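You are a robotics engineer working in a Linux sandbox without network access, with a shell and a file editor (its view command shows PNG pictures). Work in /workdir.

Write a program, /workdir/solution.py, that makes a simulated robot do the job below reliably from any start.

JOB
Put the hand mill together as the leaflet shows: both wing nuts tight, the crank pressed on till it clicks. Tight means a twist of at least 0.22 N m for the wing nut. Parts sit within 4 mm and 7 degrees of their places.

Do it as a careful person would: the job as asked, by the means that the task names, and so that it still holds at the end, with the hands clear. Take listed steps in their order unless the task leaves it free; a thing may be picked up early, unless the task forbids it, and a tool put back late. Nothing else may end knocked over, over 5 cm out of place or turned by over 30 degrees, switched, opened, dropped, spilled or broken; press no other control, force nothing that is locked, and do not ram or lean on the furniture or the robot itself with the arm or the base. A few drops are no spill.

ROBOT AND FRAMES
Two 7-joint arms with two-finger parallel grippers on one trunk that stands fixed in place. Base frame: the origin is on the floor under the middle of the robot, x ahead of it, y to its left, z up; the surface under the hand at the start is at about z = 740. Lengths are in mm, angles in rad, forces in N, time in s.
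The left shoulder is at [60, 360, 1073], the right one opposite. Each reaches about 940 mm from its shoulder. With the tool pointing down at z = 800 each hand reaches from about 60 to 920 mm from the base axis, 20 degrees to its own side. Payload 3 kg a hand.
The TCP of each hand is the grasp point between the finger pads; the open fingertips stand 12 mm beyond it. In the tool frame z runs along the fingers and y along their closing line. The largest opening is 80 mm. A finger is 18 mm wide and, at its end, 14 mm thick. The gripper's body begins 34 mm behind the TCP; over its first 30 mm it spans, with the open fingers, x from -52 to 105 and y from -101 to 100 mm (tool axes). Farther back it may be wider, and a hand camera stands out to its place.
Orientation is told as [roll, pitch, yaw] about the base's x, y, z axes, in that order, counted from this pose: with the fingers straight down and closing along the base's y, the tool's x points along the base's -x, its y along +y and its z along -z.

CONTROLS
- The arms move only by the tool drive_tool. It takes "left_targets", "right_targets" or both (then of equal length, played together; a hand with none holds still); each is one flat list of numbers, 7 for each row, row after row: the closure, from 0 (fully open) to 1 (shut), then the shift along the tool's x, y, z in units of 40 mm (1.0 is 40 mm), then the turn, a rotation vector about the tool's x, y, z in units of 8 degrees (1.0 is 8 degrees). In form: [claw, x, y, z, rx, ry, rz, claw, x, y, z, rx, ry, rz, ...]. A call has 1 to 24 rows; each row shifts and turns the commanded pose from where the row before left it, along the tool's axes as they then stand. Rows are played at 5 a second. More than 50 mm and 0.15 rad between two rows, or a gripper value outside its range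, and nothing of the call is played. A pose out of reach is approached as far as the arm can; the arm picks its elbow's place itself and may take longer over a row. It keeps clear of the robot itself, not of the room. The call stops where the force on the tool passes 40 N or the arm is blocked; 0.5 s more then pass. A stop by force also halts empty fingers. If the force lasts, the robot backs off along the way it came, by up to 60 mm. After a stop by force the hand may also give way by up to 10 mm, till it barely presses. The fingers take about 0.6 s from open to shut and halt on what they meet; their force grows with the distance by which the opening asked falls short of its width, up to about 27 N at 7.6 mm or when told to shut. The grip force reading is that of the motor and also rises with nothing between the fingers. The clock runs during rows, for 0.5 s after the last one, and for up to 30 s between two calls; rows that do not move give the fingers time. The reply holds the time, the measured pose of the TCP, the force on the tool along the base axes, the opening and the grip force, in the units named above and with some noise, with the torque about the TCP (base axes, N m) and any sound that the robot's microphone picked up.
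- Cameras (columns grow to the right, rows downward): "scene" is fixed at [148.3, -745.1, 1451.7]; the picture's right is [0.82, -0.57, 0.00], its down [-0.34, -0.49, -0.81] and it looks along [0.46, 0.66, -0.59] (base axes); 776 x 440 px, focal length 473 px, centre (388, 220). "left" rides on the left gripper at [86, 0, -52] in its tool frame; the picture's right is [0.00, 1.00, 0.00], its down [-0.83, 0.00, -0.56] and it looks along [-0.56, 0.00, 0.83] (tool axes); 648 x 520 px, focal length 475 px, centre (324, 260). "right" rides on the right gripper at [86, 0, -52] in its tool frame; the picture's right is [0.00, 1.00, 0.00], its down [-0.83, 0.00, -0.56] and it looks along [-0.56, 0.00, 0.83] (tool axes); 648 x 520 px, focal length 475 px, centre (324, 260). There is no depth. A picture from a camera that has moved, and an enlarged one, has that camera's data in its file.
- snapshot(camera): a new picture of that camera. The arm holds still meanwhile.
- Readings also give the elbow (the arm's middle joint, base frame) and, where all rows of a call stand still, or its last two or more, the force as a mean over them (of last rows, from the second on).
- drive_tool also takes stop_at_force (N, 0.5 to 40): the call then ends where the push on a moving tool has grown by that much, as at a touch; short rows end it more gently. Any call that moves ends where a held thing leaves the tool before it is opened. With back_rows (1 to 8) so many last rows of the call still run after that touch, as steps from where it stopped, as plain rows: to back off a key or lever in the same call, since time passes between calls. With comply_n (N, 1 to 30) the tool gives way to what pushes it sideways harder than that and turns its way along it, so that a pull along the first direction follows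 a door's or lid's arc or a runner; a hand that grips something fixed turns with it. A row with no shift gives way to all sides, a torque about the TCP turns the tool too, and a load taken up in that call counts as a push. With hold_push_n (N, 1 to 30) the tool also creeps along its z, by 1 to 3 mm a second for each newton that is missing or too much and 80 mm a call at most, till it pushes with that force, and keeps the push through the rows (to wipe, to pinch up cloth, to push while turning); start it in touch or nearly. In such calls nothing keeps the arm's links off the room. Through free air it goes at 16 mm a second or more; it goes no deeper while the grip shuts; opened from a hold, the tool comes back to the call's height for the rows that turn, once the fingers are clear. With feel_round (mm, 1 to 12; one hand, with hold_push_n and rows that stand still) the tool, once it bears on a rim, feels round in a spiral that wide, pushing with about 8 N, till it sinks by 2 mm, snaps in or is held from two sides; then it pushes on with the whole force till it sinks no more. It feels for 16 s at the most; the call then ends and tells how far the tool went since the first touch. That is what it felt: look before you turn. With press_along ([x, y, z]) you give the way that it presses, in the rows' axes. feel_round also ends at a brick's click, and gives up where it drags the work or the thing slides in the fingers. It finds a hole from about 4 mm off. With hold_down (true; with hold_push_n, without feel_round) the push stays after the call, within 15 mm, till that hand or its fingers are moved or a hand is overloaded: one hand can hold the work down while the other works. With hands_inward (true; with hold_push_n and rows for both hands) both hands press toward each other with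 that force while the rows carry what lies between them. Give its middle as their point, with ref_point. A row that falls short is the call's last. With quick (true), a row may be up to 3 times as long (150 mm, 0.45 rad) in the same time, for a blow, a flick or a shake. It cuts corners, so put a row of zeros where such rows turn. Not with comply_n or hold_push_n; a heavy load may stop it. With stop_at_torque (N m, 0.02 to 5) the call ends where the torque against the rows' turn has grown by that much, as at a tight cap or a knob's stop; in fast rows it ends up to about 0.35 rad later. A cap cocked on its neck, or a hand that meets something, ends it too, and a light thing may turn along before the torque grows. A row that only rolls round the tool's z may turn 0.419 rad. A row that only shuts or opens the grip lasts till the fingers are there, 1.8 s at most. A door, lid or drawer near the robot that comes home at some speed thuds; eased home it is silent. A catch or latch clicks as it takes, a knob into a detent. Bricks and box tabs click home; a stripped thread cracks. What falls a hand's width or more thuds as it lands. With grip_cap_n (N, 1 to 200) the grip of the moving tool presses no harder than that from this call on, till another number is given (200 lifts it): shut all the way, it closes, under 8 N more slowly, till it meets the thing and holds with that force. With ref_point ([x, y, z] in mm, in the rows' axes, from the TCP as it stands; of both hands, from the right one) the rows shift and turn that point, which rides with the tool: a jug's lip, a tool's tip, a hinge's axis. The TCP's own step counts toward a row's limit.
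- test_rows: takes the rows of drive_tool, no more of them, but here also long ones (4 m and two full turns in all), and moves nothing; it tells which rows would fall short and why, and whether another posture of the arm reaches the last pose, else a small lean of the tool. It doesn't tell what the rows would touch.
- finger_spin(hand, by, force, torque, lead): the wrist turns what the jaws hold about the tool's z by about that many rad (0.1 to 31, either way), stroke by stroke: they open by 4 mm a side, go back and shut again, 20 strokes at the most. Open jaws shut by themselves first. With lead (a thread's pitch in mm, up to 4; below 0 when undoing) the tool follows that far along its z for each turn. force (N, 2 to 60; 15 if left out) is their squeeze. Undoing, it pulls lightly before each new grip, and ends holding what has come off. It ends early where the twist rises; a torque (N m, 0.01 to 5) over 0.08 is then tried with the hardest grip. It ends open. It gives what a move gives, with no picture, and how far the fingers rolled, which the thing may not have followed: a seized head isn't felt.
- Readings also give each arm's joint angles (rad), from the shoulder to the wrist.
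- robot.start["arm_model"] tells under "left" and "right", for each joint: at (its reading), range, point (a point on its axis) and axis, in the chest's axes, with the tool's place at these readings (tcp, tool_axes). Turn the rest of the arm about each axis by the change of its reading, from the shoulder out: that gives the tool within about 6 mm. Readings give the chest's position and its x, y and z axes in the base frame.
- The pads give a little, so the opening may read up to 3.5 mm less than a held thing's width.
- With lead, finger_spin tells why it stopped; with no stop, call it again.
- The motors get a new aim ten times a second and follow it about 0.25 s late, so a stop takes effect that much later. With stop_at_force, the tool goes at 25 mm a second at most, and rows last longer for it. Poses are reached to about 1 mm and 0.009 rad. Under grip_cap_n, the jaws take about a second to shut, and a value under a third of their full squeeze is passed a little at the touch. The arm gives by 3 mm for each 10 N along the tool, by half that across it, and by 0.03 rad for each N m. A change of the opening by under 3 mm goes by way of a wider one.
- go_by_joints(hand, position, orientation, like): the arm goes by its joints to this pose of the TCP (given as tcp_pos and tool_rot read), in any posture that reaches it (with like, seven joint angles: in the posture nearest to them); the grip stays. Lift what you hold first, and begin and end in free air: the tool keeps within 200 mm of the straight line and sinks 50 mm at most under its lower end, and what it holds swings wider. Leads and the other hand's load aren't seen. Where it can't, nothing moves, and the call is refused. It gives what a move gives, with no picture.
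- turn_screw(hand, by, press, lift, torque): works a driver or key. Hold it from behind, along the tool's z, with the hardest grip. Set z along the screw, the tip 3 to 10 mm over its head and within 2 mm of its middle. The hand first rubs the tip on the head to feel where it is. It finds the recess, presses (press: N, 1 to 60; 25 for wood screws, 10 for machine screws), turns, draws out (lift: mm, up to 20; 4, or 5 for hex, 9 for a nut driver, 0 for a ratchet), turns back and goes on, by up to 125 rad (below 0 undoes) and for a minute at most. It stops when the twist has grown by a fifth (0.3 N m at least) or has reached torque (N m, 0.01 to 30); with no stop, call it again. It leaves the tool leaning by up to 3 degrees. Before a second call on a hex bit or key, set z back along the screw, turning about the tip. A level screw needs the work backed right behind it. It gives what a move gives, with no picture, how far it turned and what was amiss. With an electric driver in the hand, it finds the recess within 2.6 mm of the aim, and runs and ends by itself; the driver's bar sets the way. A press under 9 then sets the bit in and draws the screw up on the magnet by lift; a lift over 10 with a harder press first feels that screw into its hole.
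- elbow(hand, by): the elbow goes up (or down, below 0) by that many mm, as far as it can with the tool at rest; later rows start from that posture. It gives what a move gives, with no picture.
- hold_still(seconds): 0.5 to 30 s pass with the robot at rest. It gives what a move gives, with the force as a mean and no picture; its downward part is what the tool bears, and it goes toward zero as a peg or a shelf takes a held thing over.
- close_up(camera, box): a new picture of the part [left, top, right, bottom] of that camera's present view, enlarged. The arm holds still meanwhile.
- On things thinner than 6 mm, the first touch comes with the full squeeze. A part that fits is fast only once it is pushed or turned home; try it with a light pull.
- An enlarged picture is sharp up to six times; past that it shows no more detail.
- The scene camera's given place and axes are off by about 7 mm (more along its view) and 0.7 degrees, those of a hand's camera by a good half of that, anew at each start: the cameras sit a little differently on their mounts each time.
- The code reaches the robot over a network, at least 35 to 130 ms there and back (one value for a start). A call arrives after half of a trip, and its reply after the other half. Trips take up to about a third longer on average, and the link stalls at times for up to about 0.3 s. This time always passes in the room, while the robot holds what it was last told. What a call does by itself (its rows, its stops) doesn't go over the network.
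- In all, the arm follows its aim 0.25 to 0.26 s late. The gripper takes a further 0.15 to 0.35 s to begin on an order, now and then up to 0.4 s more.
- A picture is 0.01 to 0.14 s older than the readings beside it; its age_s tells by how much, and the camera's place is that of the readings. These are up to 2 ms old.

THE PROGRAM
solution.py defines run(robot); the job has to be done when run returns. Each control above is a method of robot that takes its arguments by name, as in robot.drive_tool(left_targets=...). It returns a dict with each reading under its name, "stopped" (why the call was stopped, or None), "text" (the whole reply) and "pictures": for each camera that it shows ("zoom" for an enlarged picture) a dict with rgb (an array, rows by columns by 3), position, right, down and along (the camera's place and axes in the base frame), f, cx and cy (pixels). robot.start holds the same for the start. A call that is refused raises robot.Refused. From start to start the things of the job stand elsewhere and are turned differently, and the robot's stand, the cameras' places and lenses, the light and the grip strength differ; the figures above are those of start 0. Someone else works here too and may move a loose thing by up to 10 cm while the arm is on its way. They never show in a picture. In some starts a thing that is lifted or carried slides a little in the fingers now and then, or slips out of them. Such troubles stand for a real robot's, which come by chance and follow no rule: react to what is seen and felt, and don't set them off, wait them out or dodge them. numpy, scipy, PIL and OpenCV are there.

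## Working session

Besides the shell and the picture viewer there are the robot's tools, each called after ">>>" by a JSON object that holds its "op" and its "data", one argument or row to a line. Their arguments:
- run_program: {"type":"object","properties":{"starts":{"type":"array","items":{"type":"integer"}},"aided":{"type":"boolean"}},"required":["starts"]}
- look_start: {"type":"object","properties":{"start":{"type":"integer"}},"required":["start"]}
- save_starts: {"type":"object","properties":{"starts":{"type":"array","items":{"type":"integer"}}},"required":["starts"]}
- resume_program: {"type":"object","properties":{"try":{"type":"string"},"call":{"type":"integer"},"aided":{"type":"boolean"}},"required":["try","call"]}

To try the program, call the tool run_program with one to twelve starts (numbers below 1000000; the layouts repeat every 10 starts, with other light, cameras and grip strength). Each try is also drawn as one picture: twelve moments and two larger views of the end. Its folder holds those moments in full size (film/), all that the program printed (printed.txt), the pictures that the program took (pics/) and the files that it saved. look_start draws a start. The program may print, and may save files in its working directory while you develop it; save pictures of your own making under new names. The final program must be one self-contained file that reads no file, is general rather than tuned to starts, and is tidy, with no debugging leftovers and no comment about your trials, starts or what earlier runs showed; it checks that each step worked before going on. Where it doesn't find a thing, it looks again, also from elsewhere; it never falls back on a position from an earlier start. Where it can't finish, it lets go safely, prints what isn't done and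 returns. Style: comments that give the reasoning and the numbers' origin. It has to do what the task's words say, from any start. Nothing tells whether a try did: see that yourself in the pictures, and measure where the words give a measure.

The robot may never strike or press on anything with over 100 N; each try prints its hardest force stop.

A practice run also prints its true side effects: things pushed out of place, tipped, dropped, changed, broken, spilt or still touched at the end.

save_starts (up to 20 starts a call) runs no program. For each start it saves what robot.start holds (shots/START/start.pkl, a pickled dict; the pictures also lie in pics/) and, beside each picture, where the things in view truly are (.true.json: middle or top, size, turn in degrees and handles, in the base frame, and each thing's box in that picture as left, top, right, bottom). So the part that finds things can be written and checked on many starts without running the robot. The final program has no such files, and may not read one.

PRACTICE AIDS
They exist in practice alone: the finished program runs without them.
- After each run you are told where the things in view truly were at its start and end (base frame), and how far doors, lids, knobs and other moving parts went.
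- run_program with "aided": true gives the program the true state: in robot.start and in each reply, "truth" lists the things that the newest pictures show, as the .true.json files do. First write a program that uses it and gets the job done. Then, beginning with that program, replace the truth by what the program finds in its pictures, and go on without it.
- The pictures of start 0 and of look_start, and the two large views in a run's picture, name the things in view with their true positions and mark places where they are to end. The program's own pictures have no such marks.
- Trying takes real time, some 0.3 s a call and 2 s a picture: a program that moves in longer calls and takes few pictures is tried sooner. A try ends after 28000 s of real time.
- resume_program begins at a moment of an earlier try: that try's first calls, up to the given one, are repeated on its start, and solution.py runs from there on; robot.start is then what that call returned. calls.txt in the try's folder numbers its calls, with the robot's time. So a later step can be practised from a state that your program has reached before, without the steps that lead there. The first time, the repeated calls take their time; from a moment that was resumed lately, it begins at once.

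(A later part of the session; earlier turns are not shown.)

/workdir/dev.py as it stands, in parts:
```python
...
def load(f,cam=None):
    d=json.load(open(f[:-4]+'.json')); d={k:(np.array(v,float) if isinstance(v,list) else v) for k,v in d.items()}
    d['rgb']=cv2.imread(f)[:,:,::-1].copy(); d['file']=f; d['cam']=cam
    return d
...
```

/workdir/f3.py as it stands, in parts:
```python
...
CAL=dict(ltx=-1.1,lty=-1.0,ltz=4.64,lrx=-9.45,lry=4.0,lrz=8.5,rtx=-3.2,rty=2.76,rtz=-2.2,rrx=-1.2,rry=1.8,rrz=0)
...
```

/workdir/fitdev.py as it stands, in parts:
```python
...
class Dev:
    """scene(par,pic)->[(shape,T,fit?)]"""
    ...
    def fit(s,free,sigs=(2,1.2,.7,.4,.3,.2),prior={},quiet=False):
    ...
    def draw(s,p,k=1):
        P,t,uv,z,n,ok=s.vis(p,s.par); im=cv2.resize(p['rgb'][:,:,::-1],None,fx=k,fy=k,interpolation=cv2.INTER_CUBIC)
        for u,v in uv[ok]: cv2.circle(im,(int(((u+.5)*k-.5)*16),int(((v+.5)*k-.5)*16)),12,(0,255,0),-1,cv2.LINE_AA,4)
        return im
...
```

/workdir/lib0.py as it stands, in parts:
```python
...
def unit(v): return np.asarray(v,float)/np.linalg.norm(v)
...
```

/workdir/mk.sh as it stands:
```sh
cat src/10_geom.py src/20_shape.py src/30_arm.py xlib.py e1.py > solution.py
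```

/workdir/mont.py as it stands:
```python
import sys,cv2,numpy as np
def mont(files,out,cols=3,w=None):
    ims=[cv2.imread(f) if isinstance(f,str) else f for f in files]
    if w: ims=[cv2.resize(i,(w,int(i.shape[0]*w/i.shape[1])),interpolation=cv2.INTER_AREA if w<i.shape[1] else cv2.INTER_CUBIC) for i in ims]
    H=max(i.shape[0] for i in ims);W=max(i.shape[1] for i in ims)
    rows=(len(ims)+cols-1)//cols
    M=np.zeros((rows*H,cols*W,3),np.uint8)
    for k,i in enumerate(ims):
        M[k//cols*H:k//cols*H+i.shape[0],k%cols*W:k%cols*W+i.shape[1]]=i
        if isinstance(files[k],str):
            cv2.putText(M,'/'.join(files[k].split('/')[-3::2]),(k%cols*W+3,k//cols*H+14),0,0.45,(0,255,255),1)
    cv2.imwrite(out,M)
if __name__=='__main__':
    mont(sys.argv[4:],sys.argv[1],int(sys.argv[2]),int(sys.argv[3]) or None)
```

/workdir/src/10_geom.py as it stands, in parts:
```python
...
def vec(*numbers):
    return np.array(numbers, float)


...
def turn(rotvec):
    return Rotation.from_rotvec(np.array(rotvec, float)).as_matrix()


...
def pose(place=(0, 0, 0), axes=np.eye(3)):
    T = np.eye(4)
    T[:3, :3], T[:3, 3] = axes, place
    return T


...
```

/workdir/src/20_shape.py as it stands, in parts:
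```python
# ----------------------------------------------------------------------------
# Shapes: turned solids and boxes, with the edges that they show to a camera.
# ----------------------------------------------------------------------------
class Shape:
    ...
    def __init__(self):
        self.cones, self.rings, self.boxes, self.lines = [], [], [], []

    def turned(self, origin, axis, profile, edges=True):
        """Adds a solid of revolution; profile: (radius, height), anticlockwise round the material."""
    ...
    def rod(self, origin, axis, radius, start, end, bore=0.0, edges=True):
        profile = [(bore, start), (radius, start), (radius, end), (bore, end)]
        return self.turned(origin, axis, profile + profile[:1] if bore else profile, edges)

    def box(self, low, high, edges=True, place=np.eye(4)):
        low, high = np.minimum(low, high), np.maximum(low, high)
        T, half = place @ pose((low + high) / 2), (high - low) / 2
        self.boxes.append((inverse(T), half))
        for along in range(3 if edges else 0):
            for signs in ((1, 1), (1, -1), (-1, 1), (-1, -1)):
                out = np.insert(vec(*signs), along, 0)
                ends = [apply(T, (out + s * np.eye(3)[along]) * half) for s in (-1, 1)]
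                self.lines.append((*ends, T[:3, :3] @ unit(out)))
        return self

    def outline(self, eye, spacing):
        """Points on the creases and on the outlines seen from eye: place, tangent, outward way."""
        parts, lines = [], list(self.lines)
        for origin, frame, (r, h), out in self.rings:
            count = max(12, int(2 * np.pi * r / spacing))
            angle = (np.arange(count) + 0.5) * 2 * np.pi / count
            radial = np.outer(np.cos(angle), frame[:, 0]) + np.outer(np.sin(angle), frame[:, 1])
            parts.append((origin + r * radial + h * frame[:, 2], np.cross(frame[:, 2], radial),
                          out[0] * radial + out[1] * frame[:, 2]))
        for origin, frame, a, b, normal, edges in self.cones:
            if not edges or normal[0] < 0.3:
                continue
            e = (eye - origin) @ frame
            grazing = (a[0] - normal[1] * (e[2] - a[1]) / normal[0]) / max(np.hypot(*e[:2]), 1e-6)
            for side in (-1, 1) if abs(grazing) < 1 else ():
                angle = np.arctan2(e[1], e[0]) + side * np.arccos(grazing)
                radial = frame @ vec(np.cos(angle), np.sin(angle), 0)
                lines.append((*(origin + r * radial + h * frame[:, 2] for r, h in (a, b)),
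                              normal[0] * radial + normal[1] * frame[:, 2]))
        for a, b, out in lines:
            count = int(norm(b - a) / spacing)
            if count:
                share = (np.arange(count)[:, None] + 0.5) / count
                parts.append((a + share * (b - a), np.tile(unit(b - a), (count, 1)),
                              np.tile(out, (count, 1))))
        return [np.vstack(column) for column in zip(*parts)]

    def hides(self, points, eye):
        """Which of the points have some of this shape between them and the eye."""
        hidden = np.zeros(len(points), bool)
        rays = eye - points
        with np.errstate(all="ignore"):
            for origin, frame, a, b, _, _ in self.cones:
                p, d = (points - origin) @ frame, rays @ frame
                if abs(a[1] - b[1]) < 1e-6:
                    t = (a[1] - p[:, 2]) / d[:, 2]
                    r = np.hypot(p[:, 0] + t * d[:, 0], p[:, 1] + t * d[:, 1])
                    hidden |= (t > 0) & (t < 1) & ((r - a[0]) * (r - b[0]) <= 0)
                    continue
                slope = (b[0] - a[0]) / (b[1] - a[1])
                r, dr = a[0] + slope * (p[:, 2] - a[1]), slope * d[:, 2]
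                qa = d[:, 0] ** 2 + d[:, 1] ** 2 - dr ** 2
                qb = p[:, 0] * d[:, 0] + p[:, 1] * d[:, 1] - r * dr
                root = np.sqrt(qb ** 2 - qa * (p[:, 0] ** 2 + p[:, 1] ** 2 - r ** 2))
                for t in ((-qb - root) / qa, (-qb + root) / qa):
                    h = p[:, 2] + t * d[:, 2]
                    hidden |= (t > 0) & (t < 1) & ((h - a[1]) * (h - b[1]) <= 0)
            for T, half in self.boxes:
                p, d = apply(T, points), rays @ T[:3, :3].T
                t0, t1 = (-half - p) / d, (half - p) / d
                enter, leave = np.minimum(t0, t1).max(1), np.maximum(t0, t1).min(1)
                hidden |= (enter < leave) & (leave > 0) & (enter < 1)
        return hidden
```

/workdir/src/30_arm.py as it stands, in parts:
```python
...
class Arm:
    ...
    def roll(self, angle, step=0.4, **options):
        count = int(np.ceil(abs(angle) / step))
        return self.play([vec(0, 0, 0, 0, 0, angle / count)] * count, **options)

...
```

View /workdir/v/m1.png

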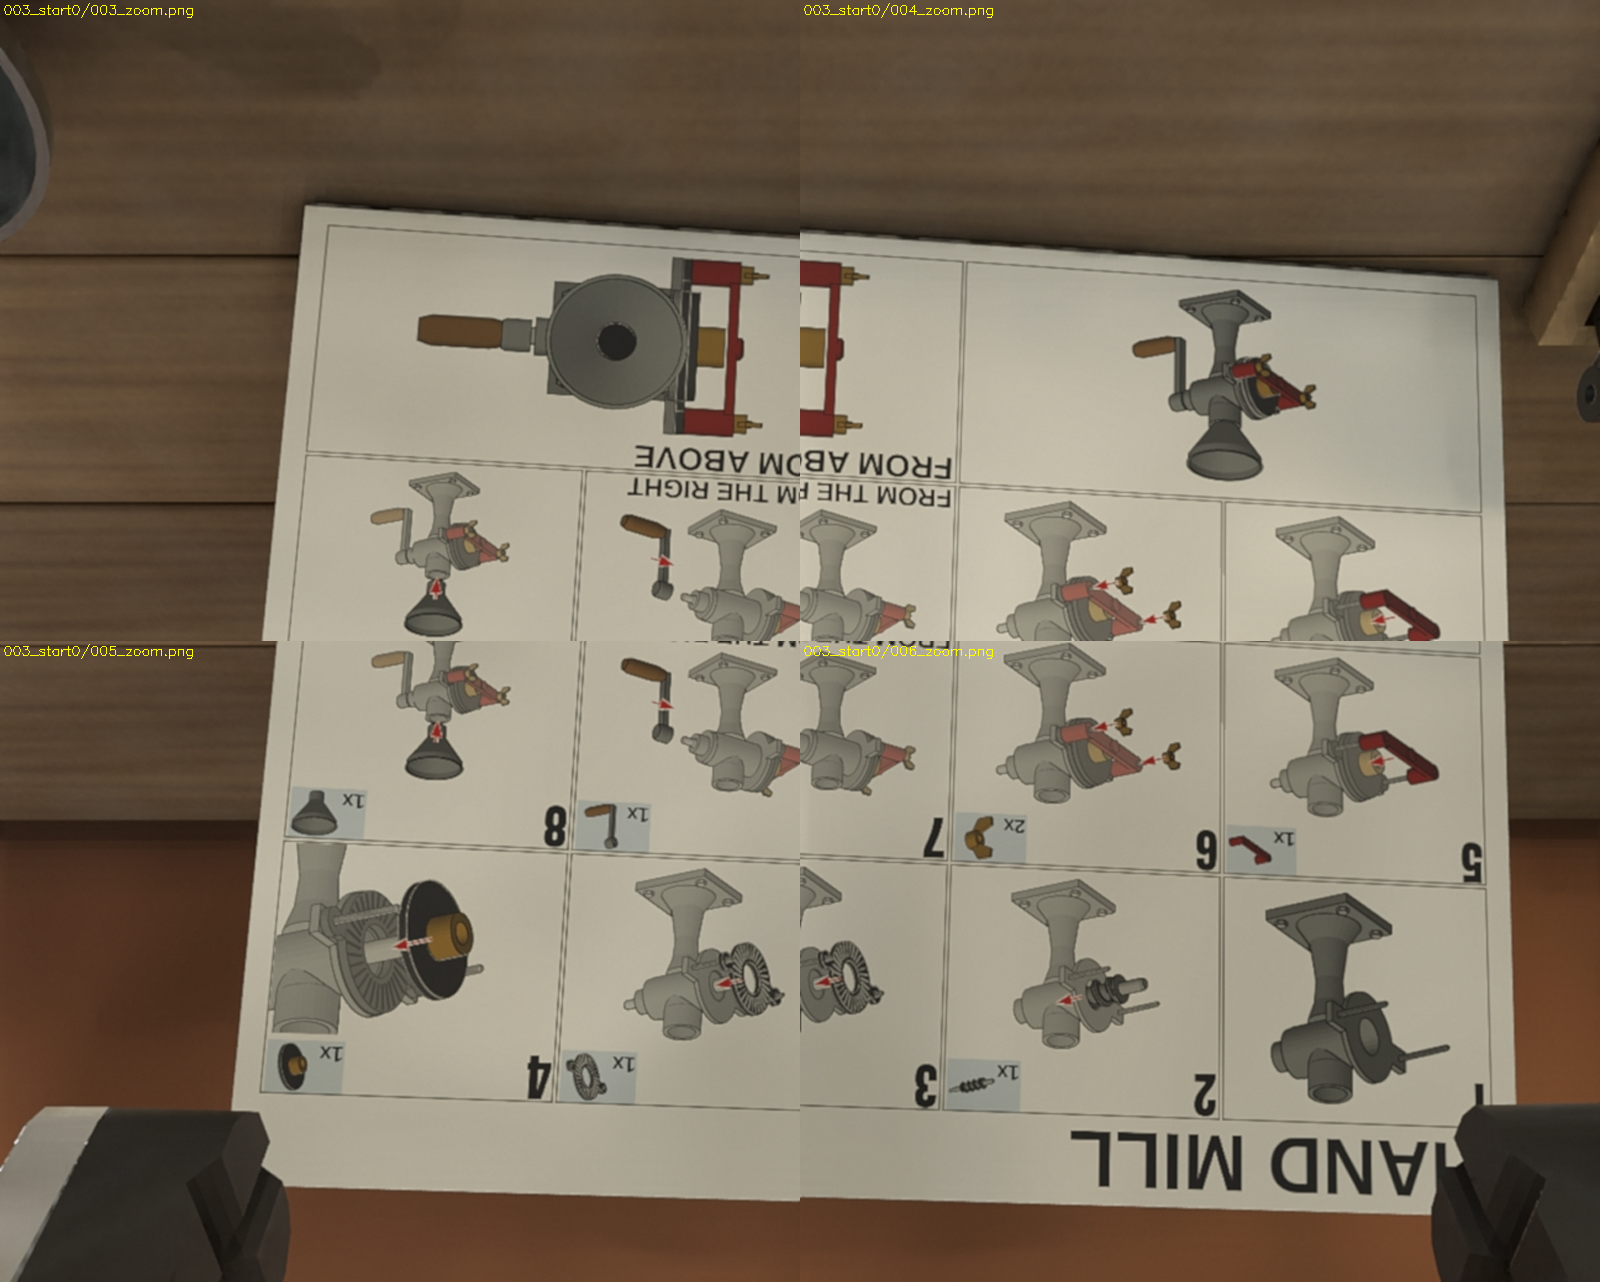

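View /workdir/v/m2.png

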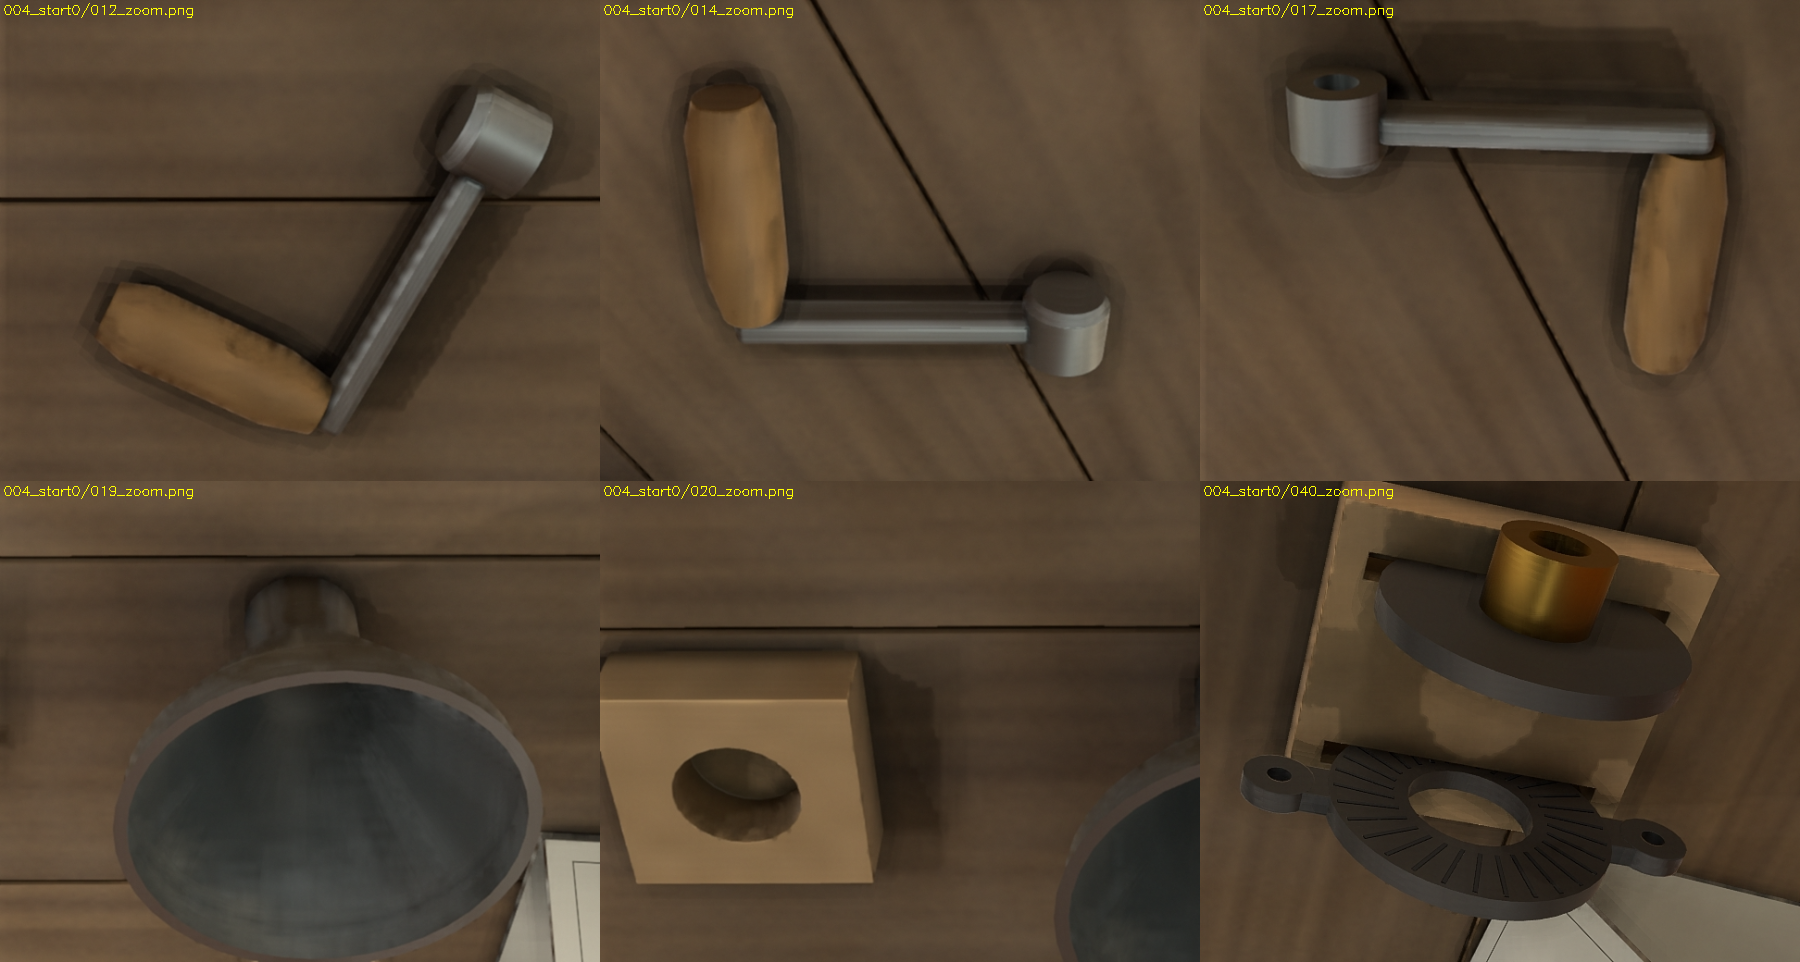

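```bash
cd /workdir && python3 - <<'EOF'
s=open('src/20_shape.py').read()
a=s.index('    def box(self'); b=s.index('    def outline')
s=s[:a]+'''    def slab(self, corners, thickness, edges=True):
        """Adds a convex polygon, given by its corners, drawn out to both sides."""
        corners = np.array(corners, float)
        sides = np.roll(corners, -1, axis=0) - corners
        face = unit(np.cross(sides[0], sides[1]))
        outs, half = unit(np.cross(sides, face)), face * thickness / 2
        normals = np.vstack([outs, face, -face])
        spots = np.vstack([corners, corners[0] + half, corners[0] - half])
        self.slabs.append((normals, (normals * spots).sum(1)))
        for i, corner in enumerate(corners if edges else ()):
            self.lines.append((corner - half, corner + half, unit(outs[i - 1] + outs[i])))
            for s in (-1, 1):
                self.lines.append((corner + s * half, corner + sides[i] + s * half, unit(outs[i] + s * face)))
        return self

    def box(self, low, high, edges=True):
        (x0, y0, z0), (x1, y1, z1) = low, high
        z = (z0 + z1) / 2
        return self.slab([(x0, y0, z), (x1, y0, z), (x1, y1, z), (x0, y1, z)], abs(z1 - z0), edges)

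'''+s[b:]
a=s.index('            for T, half in self.boxes')
s=s[:a]+'''            for normals, offsets in self.slabs:
                rate = rays @ normals.T
                t = (offsets - points @ normals.T) / rate
                enter, leave = np.where(rate < 0, t, -np.inf).max(1), np.where(rate >= 0, t, np.inf).min(1)
                hidden |= (enter < leave) & (leave > 0) & (enter < 1)
        return hidden
'''
s=s.replace('self.boxes, self.lines','self.slabs, self.lines').replace('turned solids and boxes','turned solids and slabs')
open('src/20_shape.py','w').write(s)
EOF
cat f2.py f4.py; python3 f3.py; python3 mont.py v/m1.png 4 450 runs/004_start0/pics/0{02,03,04,05,06,07,08,23,24,25,27,29,32,34,36,37}_zoom.png
```

```text
exec(open('f1.py').read().split("D=Dev(")[0])
par.update(x=650,y=-130,z=880,ft=6,bore=19,bl=91.4,nl=109.8,nz=51.8,no=23,ni=17.3,sx=60,sl=58.5,br=26,ltx=-2.24,lty=-1.11,ltz=5.59,lrx=-9.76,lry=7.65,lrz=-0.16,rtx=-4.76,rty=2.78,rtz=-1.41,rrx=-1.25,rry=7.21,rrz=-7.54)
D=Dev(pics,scene,par)
D.fit(['x','y','z']+CAMS,sigs=(1,.7,.5,.3,.2,.2))
D.fit(['x','y','z','yaw']+CAMS,sigs=(.3,.2,.2))
D.pics=pics+[load('runs/005_start0/pics/000_right.png','right'),pic(2,3,'right')]
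D.fit(['x','y','z','yaw']+CAMS,sigs=(1,.5,.3,.2,.2))
# plank direction
for n,cam in ((9,'right'),(4,'right'),(37,'left'),(60,'left')):
    p=pic(5,n,cam);C=D.cam(p,D.par)[0]
    g=cv2.cvtColor(p['rgb'],cv2.COLOR_RGB2GRAY)
    ls=cv2.createLineSegmentDetector().detect(g)[0][:,0]
    for l in ls:
        if np.hypot(*(l[:2]-l[2:]))>150:
            Q=[]
            for uv in (l[:2],l[2:]):
                d=C[:3,:3]@vec((uv[0]+.5-p['cx'])/p['f'],(uv[1]+.5-p['cy'])/p['f'],1);Q.append(C[:3,3]+d*(740-C[2,3])/d[2])
            print(n,Q[0],Q[1],'%.1f'%(1000*(Q[1][0]-Q[0][0])/(Q[1][1]-Q[0][1])))
from f3 import *
# bridge
pics=[pic(4,32,'left'),load('runs/005_start0/pics/000_right.png','right'),load('runs/005_start0/pics/000_left.png','left')]
par=dict(CAL,x=684,y=26,z=749.5,yaw=-17,sx=60,r=9.5,L=39,hole=3.4,t=7,hz=7,kr=8,kh=4,y0=-21.5,e=0)
def scene(q,p):
    s=Shape()
    for g in (-1,1): s.rod((g*q['sx'],0,0),Y,q['r'],0,q['L'],bore=q['hole'])
    s.box(vec(-55,q['L']-q['t'],-q['hz']),vec(55,q['L']-.01+q['e'],q['hz']))
    s.rod((0,0,0),Y,q['kr'],q['L']-1,q['L']+q['kh'])
    return [(s,pose(vec(q['x'],q['y'],q['z']),turn(Z*np.radians(q['yaw'])))@pose(Y*q['y0']),True)]
D=Dev(pics,scene,par)
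D.fit(['x','y','yaw'],sigs=(4,3,2,1),quiet=True)
D.fit(['x','y','yaw','sx','r','L','hole','t','hz','kr','kh'],sigs=(1.5,1,.7,.5,.3),quiet=True)
ims=[D.draw(pics[0])]
# plates
pics=[pic(4,n,'left') for n in (34,36,37,40)]+[load('runs/005_start0/pics/000_left.png','left')]
par=dict(CAL,x=910,y=178,z=787.4,R=43.5,t=7,ri=19,sx=60,er=11,hole=3.5,hx=910,hy=242.5,hz=786.4,hR=42.5,ht=7,hr=14,hl=28,hb=7.7)
def scene(q,p):
    s=Shape().rod((0,0,0),Y,q['R'],-q['t']/2,q['t']/2,bore=q['ri'])
    for g in (-1,1): s.rod((g*q['sx'],0,0),Y,q['er'],-q['t']/2,q['t']/2,bore=q['hole'])
    s.box(vec(-55,-3.4,-6),vec(-40,3.4,6),edges=False).box(vec(55,-3.4,-6),vec(40,3.4,6),edges=False)
    h=Shape().turned((0,0,0),Y,[(q['hb'],0),(q['hR'],0),(q['hR'],q['ht']),(q['hr'],q['ht']),(q['hr'],q['hl']),(q['hb'],q['hl']),(q['hb'],0)])
    return [(s,pose(vec(q['x'],q['y'],q['z'])),True),(h,pose(vec(q['hx'],q['hy']-3.5,q['hz'])),True),(Shape().box(vec(860,160,740),vec(960,262,762),edges=False),np.eye(4),False)]
D=Dev(pics,scene,par)
D.fit(['x','y','hx','hy'],sigs=(3,2,1),quiet=True)
D.fit(['x','y','hx','hy','R','t','ri','sx','er','hole','hR','ht','hr','hl','hb'],sigs=(1.5,1,.7,.5,.3),quiet=True)
ims+=[D.draw(pics[0]),D.draw(pic(9,57,'right') if 0 else pics[2])]
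mont(ims,'v/a.png',3)
[565.08 243.61 758.  ] 81.6025762792682
(51, 214) [0. 0.]
(112, 222) [18.53  0.15]
(208, 235) [47.78  0.27]
(222, 237) [52.06  0.26]
(478, 273) [130.59   0.17]
(491, 275) [134.6    0.11]
(603, 291) [169.19  -0.  ]
(72, 198) [5.69 5.66]
(67, 236) [ 5.59 -5.93]
(122, 203) [20.8   6.26]
(117, 246) [20.93 -6.84]
(202, 214) [45.15  6.31]
(197, 256) [45.31 -6.5 ]
(218, 191) [49.03 13.85]
(208, 283) [ 49.69 -14.18]
(510, 255) [139.41   6.93]
(503, 300) [139.37  -6.93]
(586, 268) [162.95   6.22]
(580, 316) [163.43  -8.53]
(488, 217) [131.05  17.41]
(470, 331) [130.81 -17.72]
crank
(527, 94) [ 58.96 -24.2    0.5 ]
(597, 127) [ 59.8  -44.32   0.5 ]
(551, 213) [ 35.05 -45.67   0.5 ]
(483, 181) [ 34.43 -25.6    0.5 ]
(472, 160) [ 37.95 -20.32   0.5 ]
(503, 191) [ 34.48 -31.54   0.5 ]
(521, 201) [ 34.28 -37.06   0.5 ]
(347, 458) [-52.6  -31.63   0.5 ]
(364, 468) [-53.22 -37.38   0.5 ]
(358, 415) [-39.34 -28.12   0.5 ]
(335, 468) [-56.96 -30.08   0.5 ]
(108, 362) [-56.3   40.27   0.5 ]
(130, 305) [-38.33  41.7    0.5 ]
(105, 350) [-53.41  42.43   0.5 ]
(165, 308) [-34.83  32.96   0.5 ]
(300, 375) [-35.85  -8.26   0.5 ]
(280, 458) [-61.21 -14.8    0.5 ]
nut
(338, 252) [-0.08 -0.11 10.  ]
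(240, 252) [ 5.56  4.7  10.  ]
(436, 252) [-5.73 -4.93 10.  ]
(294, 252) [ 2.45  2.05 10.  ]
(383, 252) [-2.68 -2.33 10.  ]
(135, 120) [17.37  1.59 22.  ]
(168, 82) [17.33 -1.98 22.  ]
(232, 143) [11.09 -1.63 22.  ]
(205, 175) [11.08  1.34 22.  ]
(540, 402) [-17.59  -1.82  22.  ]
(510, 437) [-17.59   1.48  22.  ]
(300, 195) [ 4.91 -1.53 10.  ]
(275, 222) [ 5.02  1.25 10.  ]
hopper
(123, 372) [ -1.23 -53.06  85.  ]
(587, 355) [-6.71 54.5  85.  ]
(138, 372) [ -1.22 -49.56  85.  ]
(571, 355) [-6.72 50.79 85.  ]
(265, 140) [ -5.98 -16.29   5.  ]
(385, 135) [-7.72 16.96  5.  ]
(265, 178) [ -9.22 -17.33  25.  ]
(388, 168) [-12.62  15.04  25.  ]
block
(5, 237) [ 807.07 -540.17  760.  ]
(268, 236) [ 806.87 -474.65  760.  ]
(294, 433) [ 876.77 -475.04  760.  ]
(40, 433) [ 876.59 -544.79  760.  ]
(79, 338) [ 841.23 -527.8   760.  ]
(217, 343) [ 843.09 -491.94  760.  ]
```

View /workdir/v/m1.png

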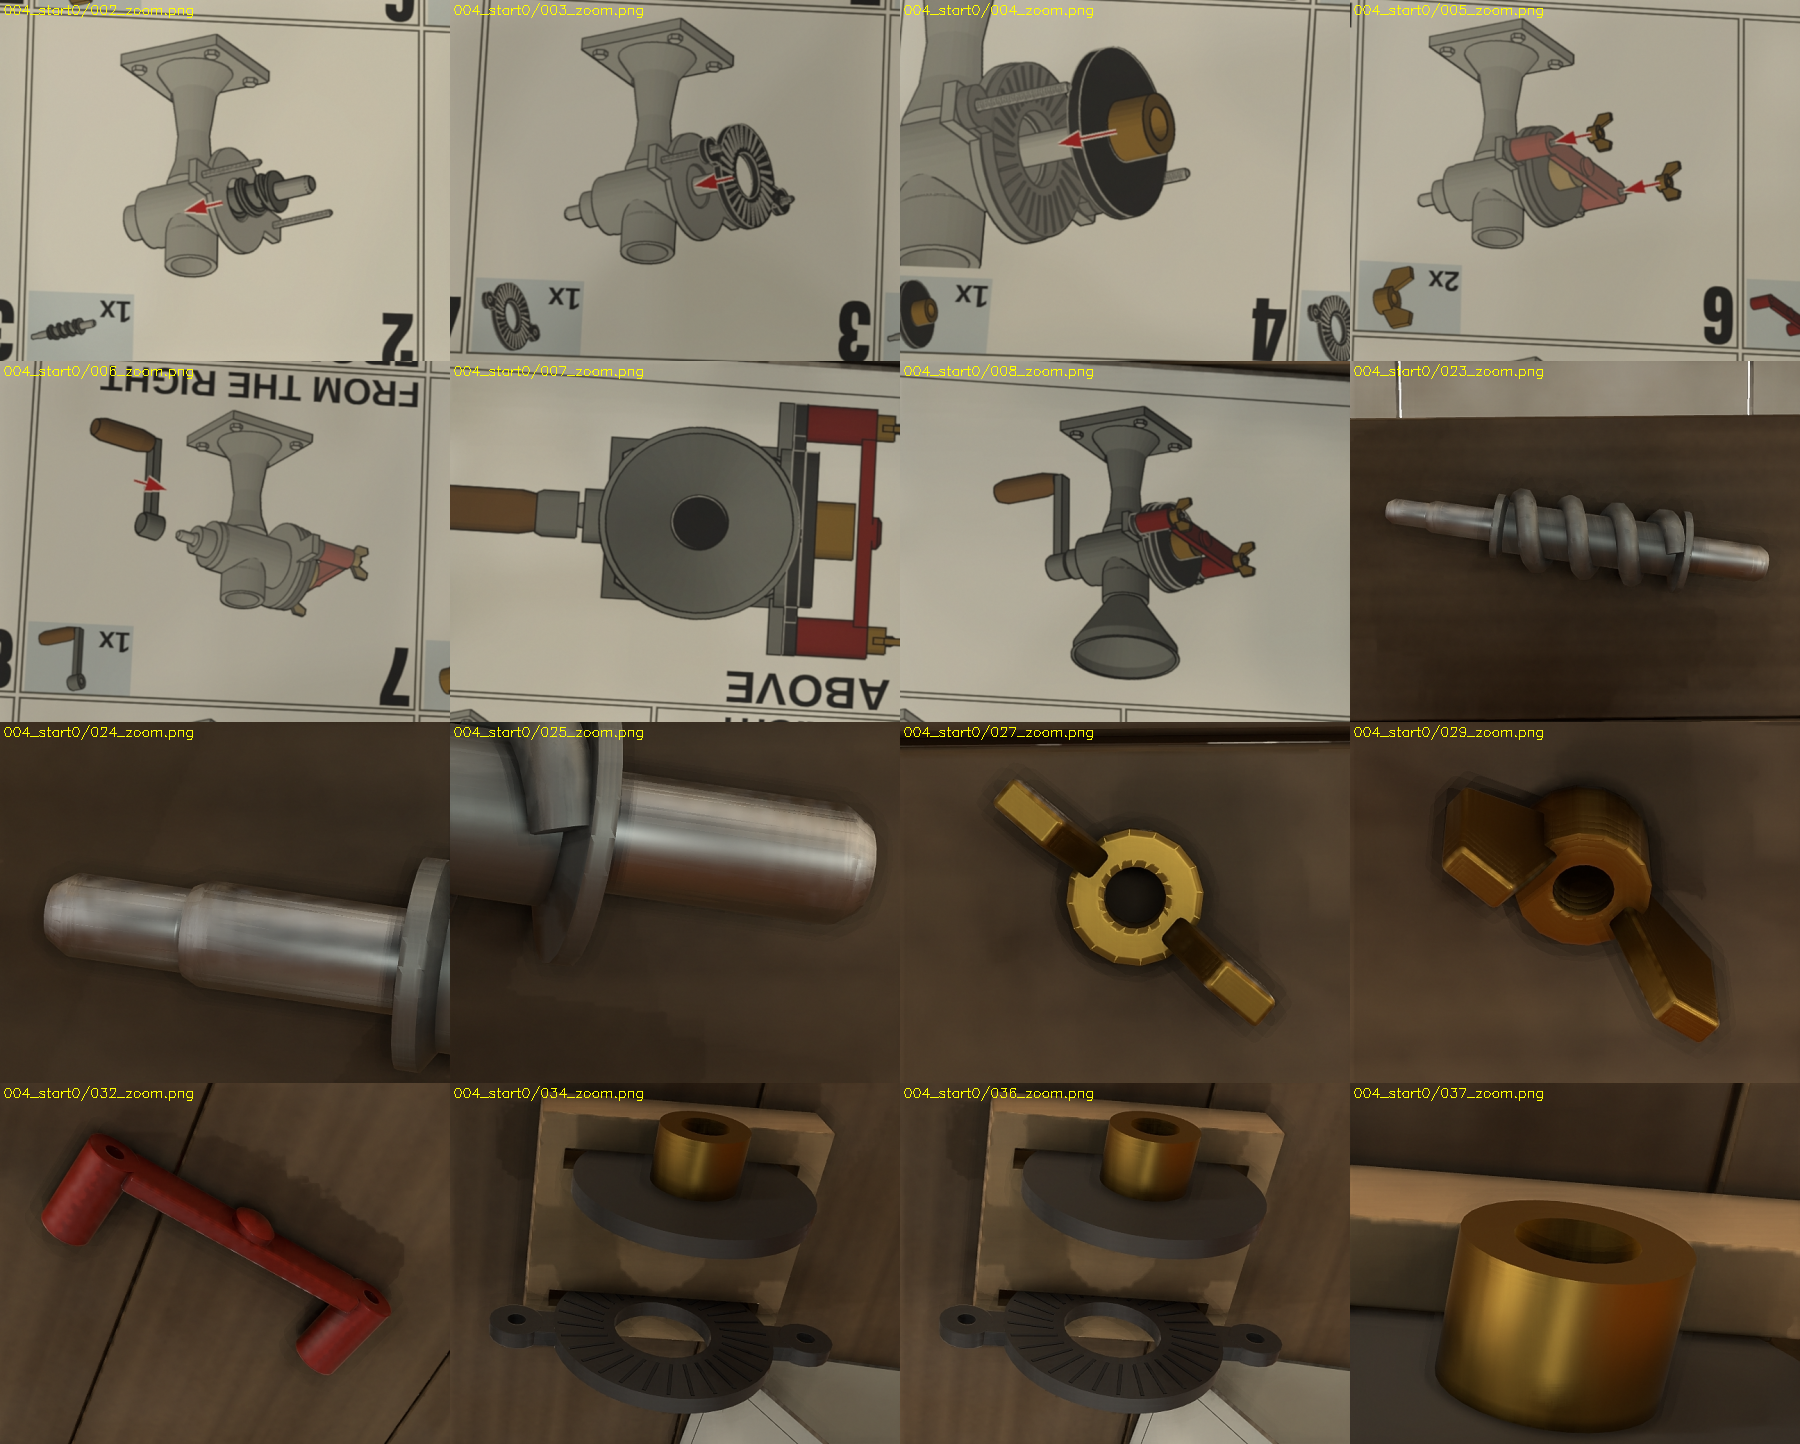

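```bash
cd /workdir && cat > f5.py <<'EOF'
from f3 import *
ims=[]
# crank: lying frame: origin socket face centre, y out of the socket, arm along +x
pics=[pic(4,n,'right') for n in (12,14,17)]
c=vec(660,-440,752)+turn(Z*np.radians(153))@vec(47.3,-45,0)
par=dict(CAL,x=c[0],y=c[1],z=753,yaw=-27,pit=0,rol=0,R=13,L=24,ch=2,bore=6,a0=8,a1=15,aw=7,al=100,hx=95,h0=15,h1=28,h2=72,h3=85,hr=12,hr0=8,hr3=8)
def scene(q,p):
    s=Shape().turned((0,0,0),-Y,[(0,18),(q['bore'],18),(q['bore'],0),(q['R'],0),(q['R'],q['L']-q['ch']),(q['R']-q['ch'],q['L']),(0,q['L'])])
    s.box(vec(10,-q['a1'],-q['aw']),vec(q['al'],-q['a0'],q['aw']))
    s.turned((q['hx'],0,0),-Y,[(0,q['h0']),(q['hr0'],q['h0']),(q['hr'],q['h1']),(q['hr'],q['h2']),(q['hr3'],q['h3']),(0,q['h3'])])
    return [(s,pose(vec(q['x'],q['y'],q['z']),turn(Z*np.radians(q['yaw']))@turn(np.radians([q['rol'],q['pit'],0]))),True)]
D=Dev(pics,scene,par)
D.fit(['x','y','yaw'],sigs=(4,3,2,1),quiet=True)
D.fit('x y z yaw R L ch bore a0 a1 aw al hx h3 hr hr0 hr3'.split(),sigs=(1.5,1,.7,.5),quiet=True)
D.fit('x y z yaw pit rol R L ch bore a0 a1 aw al hx h1 h2 h3 hr hr0 hr3'.split(),sigs=(.7,.5,.4),quiet=True)
ims+=[D.draw(p) for p in pics]
# hopper
pics=[pic(4,n,'right') for n in (19,20)]+[load('runs/005_start0/pics/000_right.png','right')]+[pic(3,3,'right')]
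par=dict(CAL,x=820,y=-364,r=16.5,h=25,R=52,Ri=48.5,H=85,H1=75,r1=16.5)
def scene(q,p):
    s=Shape().turned((0,0,0),Z,[(13,0),(q['r'],0),(q['r'],q['h']),(q['R'],q['H']),(q['Ri'],q['H']),(13,q['h']),(13,0)])
    return [(s,pose(vec(q['x'],q['y'],740)),True)]
D=Dev(pics,scene,par)
D.fit(['x','y'],sigs=(4,3,2,1),quiet=True)
D.fit('x y r h R Ri H'.split(),sigs=(1.5,1,.7,.5),quiet=True)
ims+=[D.draw(p) for p in pics[:1]]
# auger
pics=[pic(4,n,'left') for n in (23,24,25)]
par=dict(CAL,x=565,y=243.6,yaw=-8.4,z=758,r0=5.6,r1=6.6,h1=18,c0=47,c1=51,cr=14,core=10.5,d0=128,d1=132,dr=18,r2=7.5,ch=1.5)
def scene(q,p):
    s=Shape().turned((0,-83,0),Y,[(0,0),(q['r0']-q['ch'],0),(q['r0'],q['ch']),(q['r0'],q['h1']-1),(q['r1'],q['h1']+1),(q['r1'],q['c0']),(q['cr'],q['c0']),(q['cr'],q['c1']),(q['core'],q['c1']),(q['core'],q['d0']),(q['dr'],q['d0']),(q['dr'],q['d1']),(q['r2'],q['d1']),(q['r2'],166-q['ch']),(q['r2']-q['ch'],166),(0,166)])
    return [(s,pose(vec(q['x'],q['y'],q['z']),turn(Z*np.radians(q['yaw']))),True)]
D=Dev(pics,scene,par)
D.fit(['x','y','yaw'],sigs=(3,2,1),quiet=True)
D.fit('x y z yaw r0 r1 h1 c0 c1 cr core d0 d1 dr r2 ch'.split(),sigs=(1,.7,.5,.3),quiet=True)
ims+=[D.draw(p) for p in pics]
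# nut
pics=[pic(4,n,'left') for n in (27,29)]
par=dict(CAL,x=671,y=304,yaw=-131,r=7.5,h=10,b=2.6,t=3.2,w0=5,w1=11,w2=17.6,k=14,k0=2,H=22)
def scene(q,p):
    s=Shape().rod((0,0,0),Z,q['r'],0,q['h'],bore=q['b'])
    for g in (-1,1): s.slab([(g*q['w0'],0,q['k0']),(g*q['w2'],0,q['k']),(g*q['w2'],0,q['H']),(g*q['w1'],0,q['H']),(g*q['w0'],0,q['h'])],q['t'])
    return [(s,pose(vec(q['x'],q['y'],740),turn(Z*np.radians(q['yaw']))),True)]
D=Dev(pics,scene,par,spacing=0.7)
D.fit(['x','y','yaw'],sigs=(2,1,.5),quiet=True)
D.fit('x y yaw r h b t w0 w1 w2 k k0 H'.split(),sigs=(1,.7,.5,.3,.2),quiet=True)
ims+=[D.draw(p) for p in pics]
mont(ims,'v/a.png',3)
EOF
python3 f5.py
```

```text
x=638.30(0.21) y=-379.22(0.15) yaw=-27.39(0.17)
x=637.93(0.11) y=-380.21(0.12) z=752.35(0.11) yaw=-26.90(0.10) R=13.42(0.10) L=21.69(0.19) ch=2.93(0.17) bore=5.82(0.41) a0=6.11(0.16) a1=14.88(0.16) aw=4.94(0.14) al=97.74(0.30) hx=94.55(0.14) h3=84.98(0.22) hr=12.23(0.08) hr0=8.64(0.22) hr3=8.96(0.19)
x=637.88(0.08) y=-380.23(0.09) z=752.68(0.13) yaw=-26.85(0.07) pit=0.57(0.14) rol=-0.49(0.22) R=13.28(0.08) L=21.86(0.15) ch=2.91(0.13) bore=5.84(0.32) a0=6.08(0.12) a1=14.91(0.13) aw=4.92(0.11) al=97.80(0.26) hx=94.58(0.11) h1=29.59(1.04) h2=75.40(0.79) h3=85.04(0.17) hr=12.20(0.07) hr0=8.85(0.18) hr3=8.70(0.17)
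x=821.32(0.22) y=-361.98(0.18)
x=824.33(0.18) y=-362.88(0.08) r=16.89(0.21) h=15.31(0.67) R=51.10(0.11) Ri=51.11(0.10) H=82.85(0.20)
x=565.59(0.16) y=242.53(0.17) yaw=-8.79(0.17)
x=565.58(0.05) y=243.10(0.10) z=758.08(0.79) yaw=-8.72(0.04) r0=5.44(0.12) r1=6.94(0.09) h1=18.27(0.27) c0=47.04(0.20) c1=49.95(0.17) cr=13.83(0.19) core=11.01(0.09) d0=126.96(0.19) d1=129.96(0.21) dr=17.94(0.16) r2=7.92(0.09) ch=2.30(0.29)
x=670.85(0.09) y=304.00(0.09) yaw=-130.70(0.41)
x=671.15(0.04) y=304.23(0.03) yaw=-130.95(0.15) r=7.47(0.04) h=8.77(0.14) b=3.38(0.06) t=3.30(0.07) w0=5.10(0.11) w1=11.03(0.11) w2=17.68(0.08) k=8.20(0.38) k0=-1.92(0.54) H=20.06(0.16)
```

View /workdir/v/a.png

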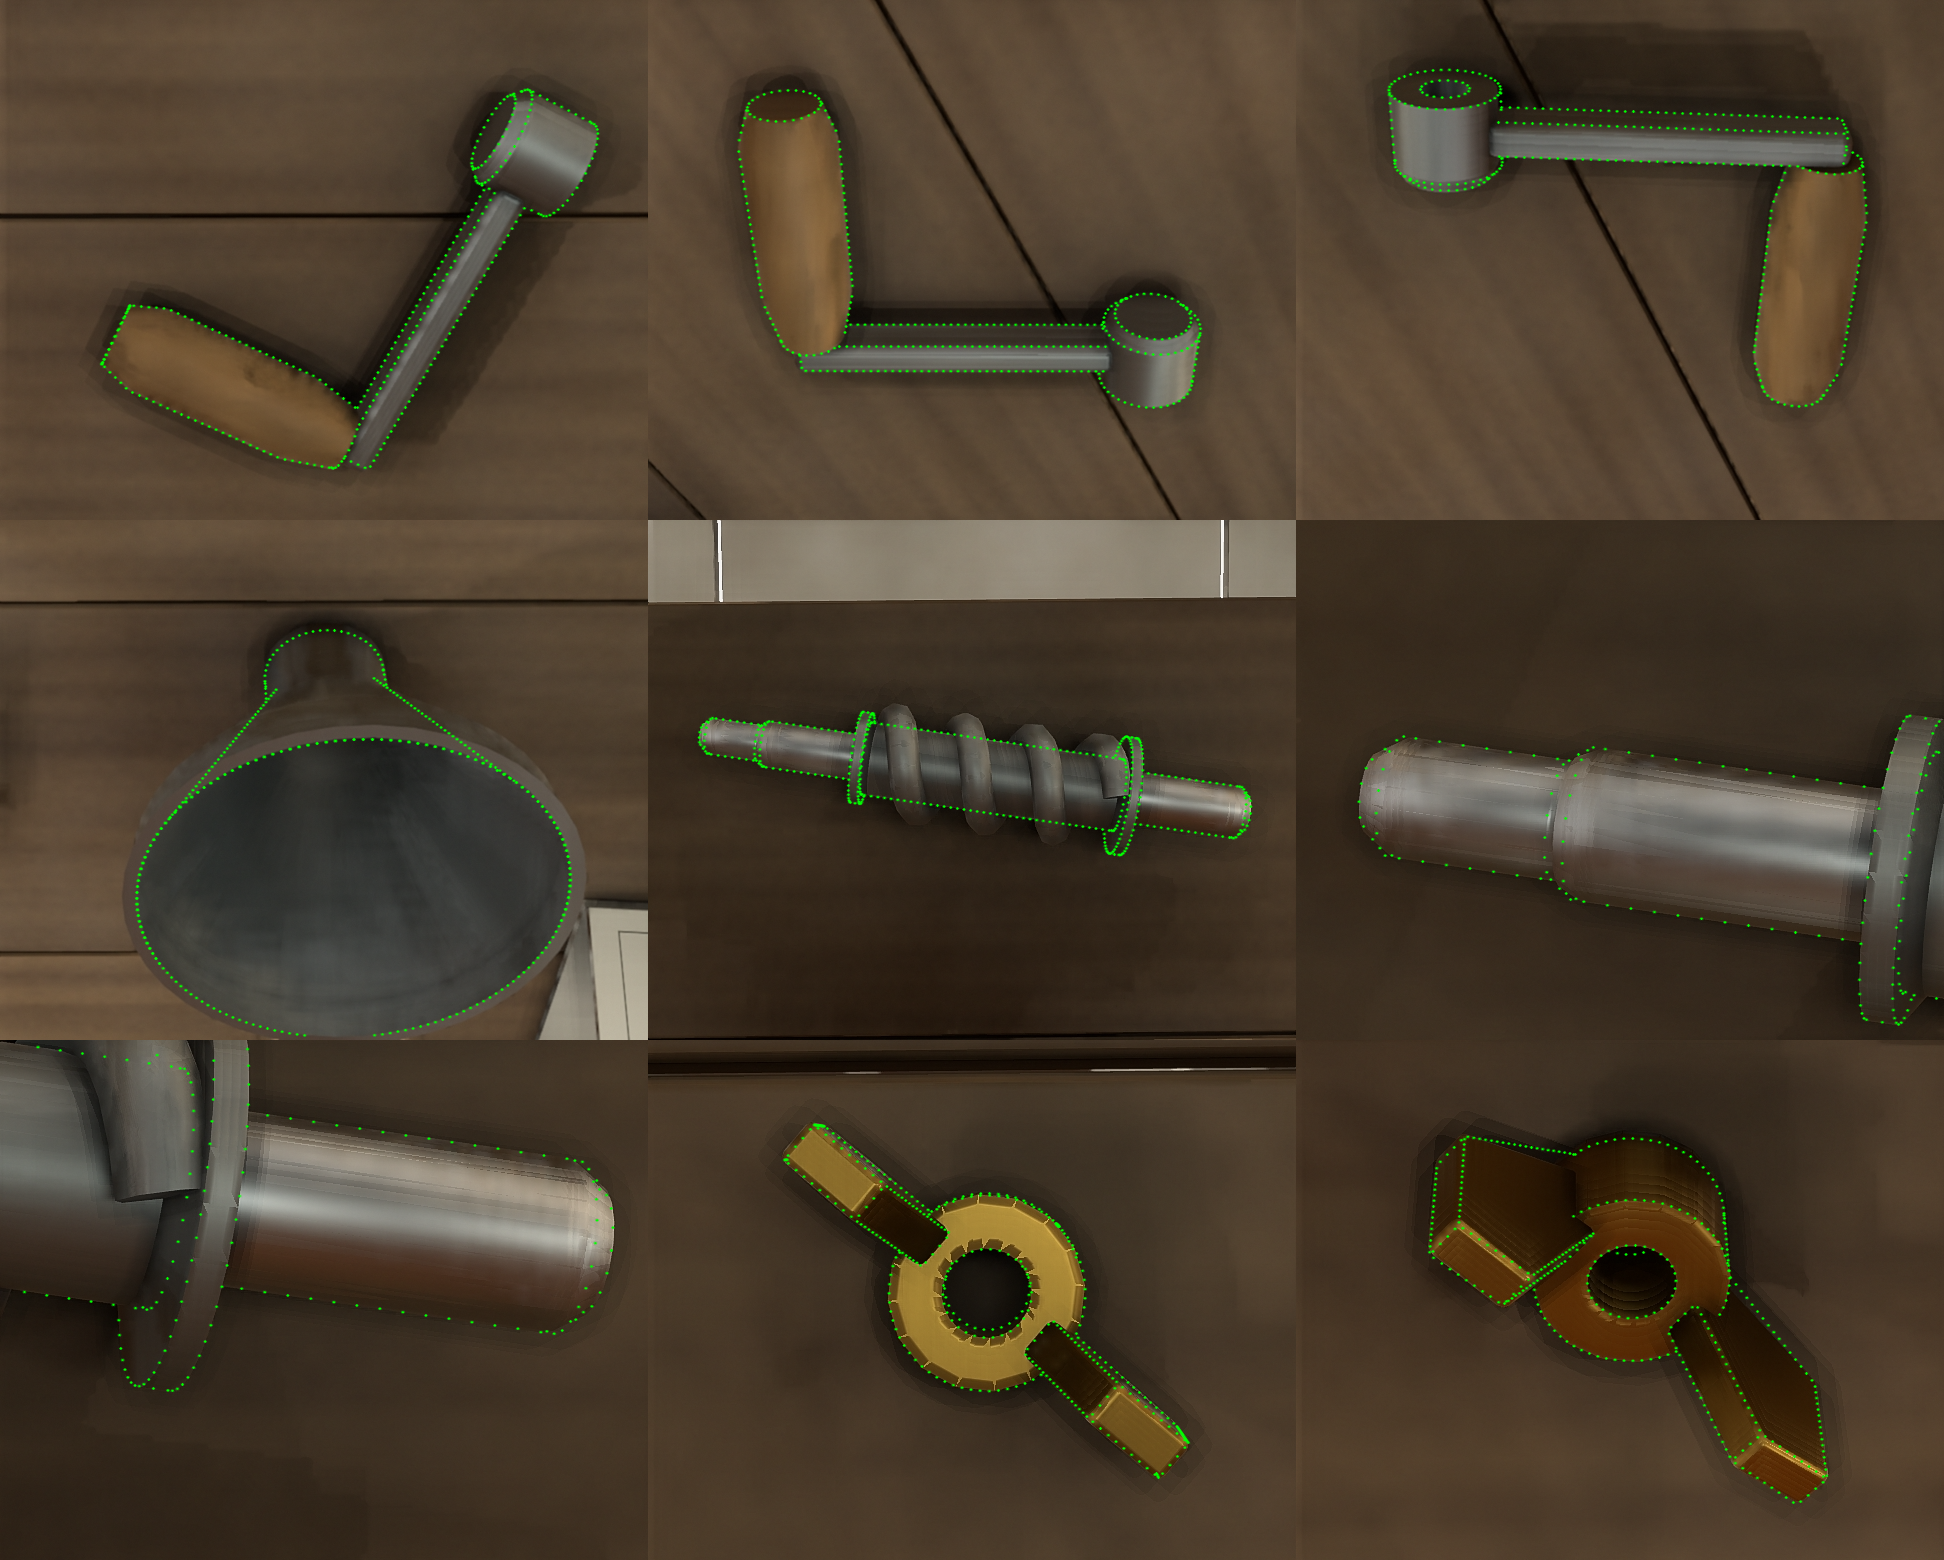

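```bash
cd /workdir && python3 mont.py v/m1.png 5 390 $(for i in 0 1 2 3 4 5 6 7 8 9; do echo shots/$i/pics/000_right.png; done) $(for i in 0 1 2 3 4 5 6 7 8 9; do echo shots/$i/pics/000_left.png; done); ls runs/009_start0/pics runs/009_start0/film | head -60; python3 - <<'EOF'
import json,glob
for i in range(10):
    d={}
    for f in glob.glob(f'/workdir/shots/{i}/pics/*.true.json'):
        for t in json.load(open(f))['things']: d[(t['name'],tuple(t['centre']))]=t['yaw']
    print(i,[(k[0].replace('mill ','')[:6],int(k[1][0]),int(k[1][1])) for k in sorted(d)])
EOF
```

```text
runs/009_start0/film:
00_0s.png
01_7s.png
02_18s.png
03_24s.png
04_30s.png
05_38s.png
06_47s.png
07_58s.png
08_63s.png
09_65s.png
10_72s.png
11_72s.png

runs/009_start0/pics:
000_left.json
000_left.png
000_right.json
000_right.png
000_scene.json
000_scene.png
030_scene.json
030_scene.png
033_left.json
033_left.png
038_left.json
038_left.png
040_left.json
040_left.png
063_scene.json
063_scene.png
064_zoom.json
064_zoom.png
065_left.json
065_left.png
071_scene.json
071_scene.png
0 [('eared ', 910, 178), ('hubbed', 910, 253), ('auger', 566, 243), ('bridge', 684, 26), ('crank', 660, -440), ('hopper', 820, -364), ('wing n', 671, 304), ('wing n', 842, 361)]
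1 [('eared ', 910, 178), ('hubbed', 910, 253), ('auger', 680, 192), ('bridge', 648, -4), ('crank', 596, -394), ('hopper', 775, -390), ('wing n', 606, -60), ('wing n', 780, 205)]
2 [('eared ', 910, 278), ('hubbed', 910, 353), ('auger', 611, 302), ('bridge', 746, 64), ('crank', 589, -306), ('hopper', 809, -251), ('wing n', 593, 109), ('wing n', 717, 133)]
3 [('eared ', 910, 278), ('hubbed', 910, 353), ('auger', 570, 293), ('bridge', 745, 165), ('crank', 694, -396), ('hopper', 735, -197), ('wing n', 680, 86), ('wing n', 794, 376)]
4 [('eared ', 910, 178), ('hubbed', 910, 253), ('auger', 609, 233), ('bridge', 629, -1), ('crank', 668, -486), ('hopper', 653, -335), ('wing n', 658, 82), ('wing n', 739, 298)]
5 [('eared ', 910, 228), ('hubbed', 910, 303), ('auger', 583, 255), ('bridge', 708, 74), ('crank', 606, -380), ('hopper', 786, -242), ('wing n', 685, 336), ('wing n', 814, 347)]
6 [('eared ', 960, 228), ('hubbed', 960, 303), ('auger', 610, 287), ('bridge', 740, 26), ('crank', 740, -338), ('hopper', 796, -176), ('wing n', 715, 265), ('wing n', 814, 117)]
7 [('eared ', 910, 278), ('hubbed', 910, 353), ('auger', 596, 328), ('bridge', 731, 166), ('crank', 693, -398), ('hopper', 745, -209), ('wing n', 586, 60), ('wing n', 767, 403)]
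8 [('eared ', 910, 228), ('hubbed', 910, 303), ('auger', 678, 280), ('bridge', 622, 72), ('crank', 631, -345), ('hopper', 813, -296), ('wing n', 782, 301), ('wing n', 794, 122)]
9 [('eared ', 910, 378), ('hubbed', 910, 453), ('auger', 591, 399), ('bridge', 633, 252), ('crank', 609, -293), ('hopper', 722, -117), ('wing n', 646, 119), ('wing n', 820, 315)]
```

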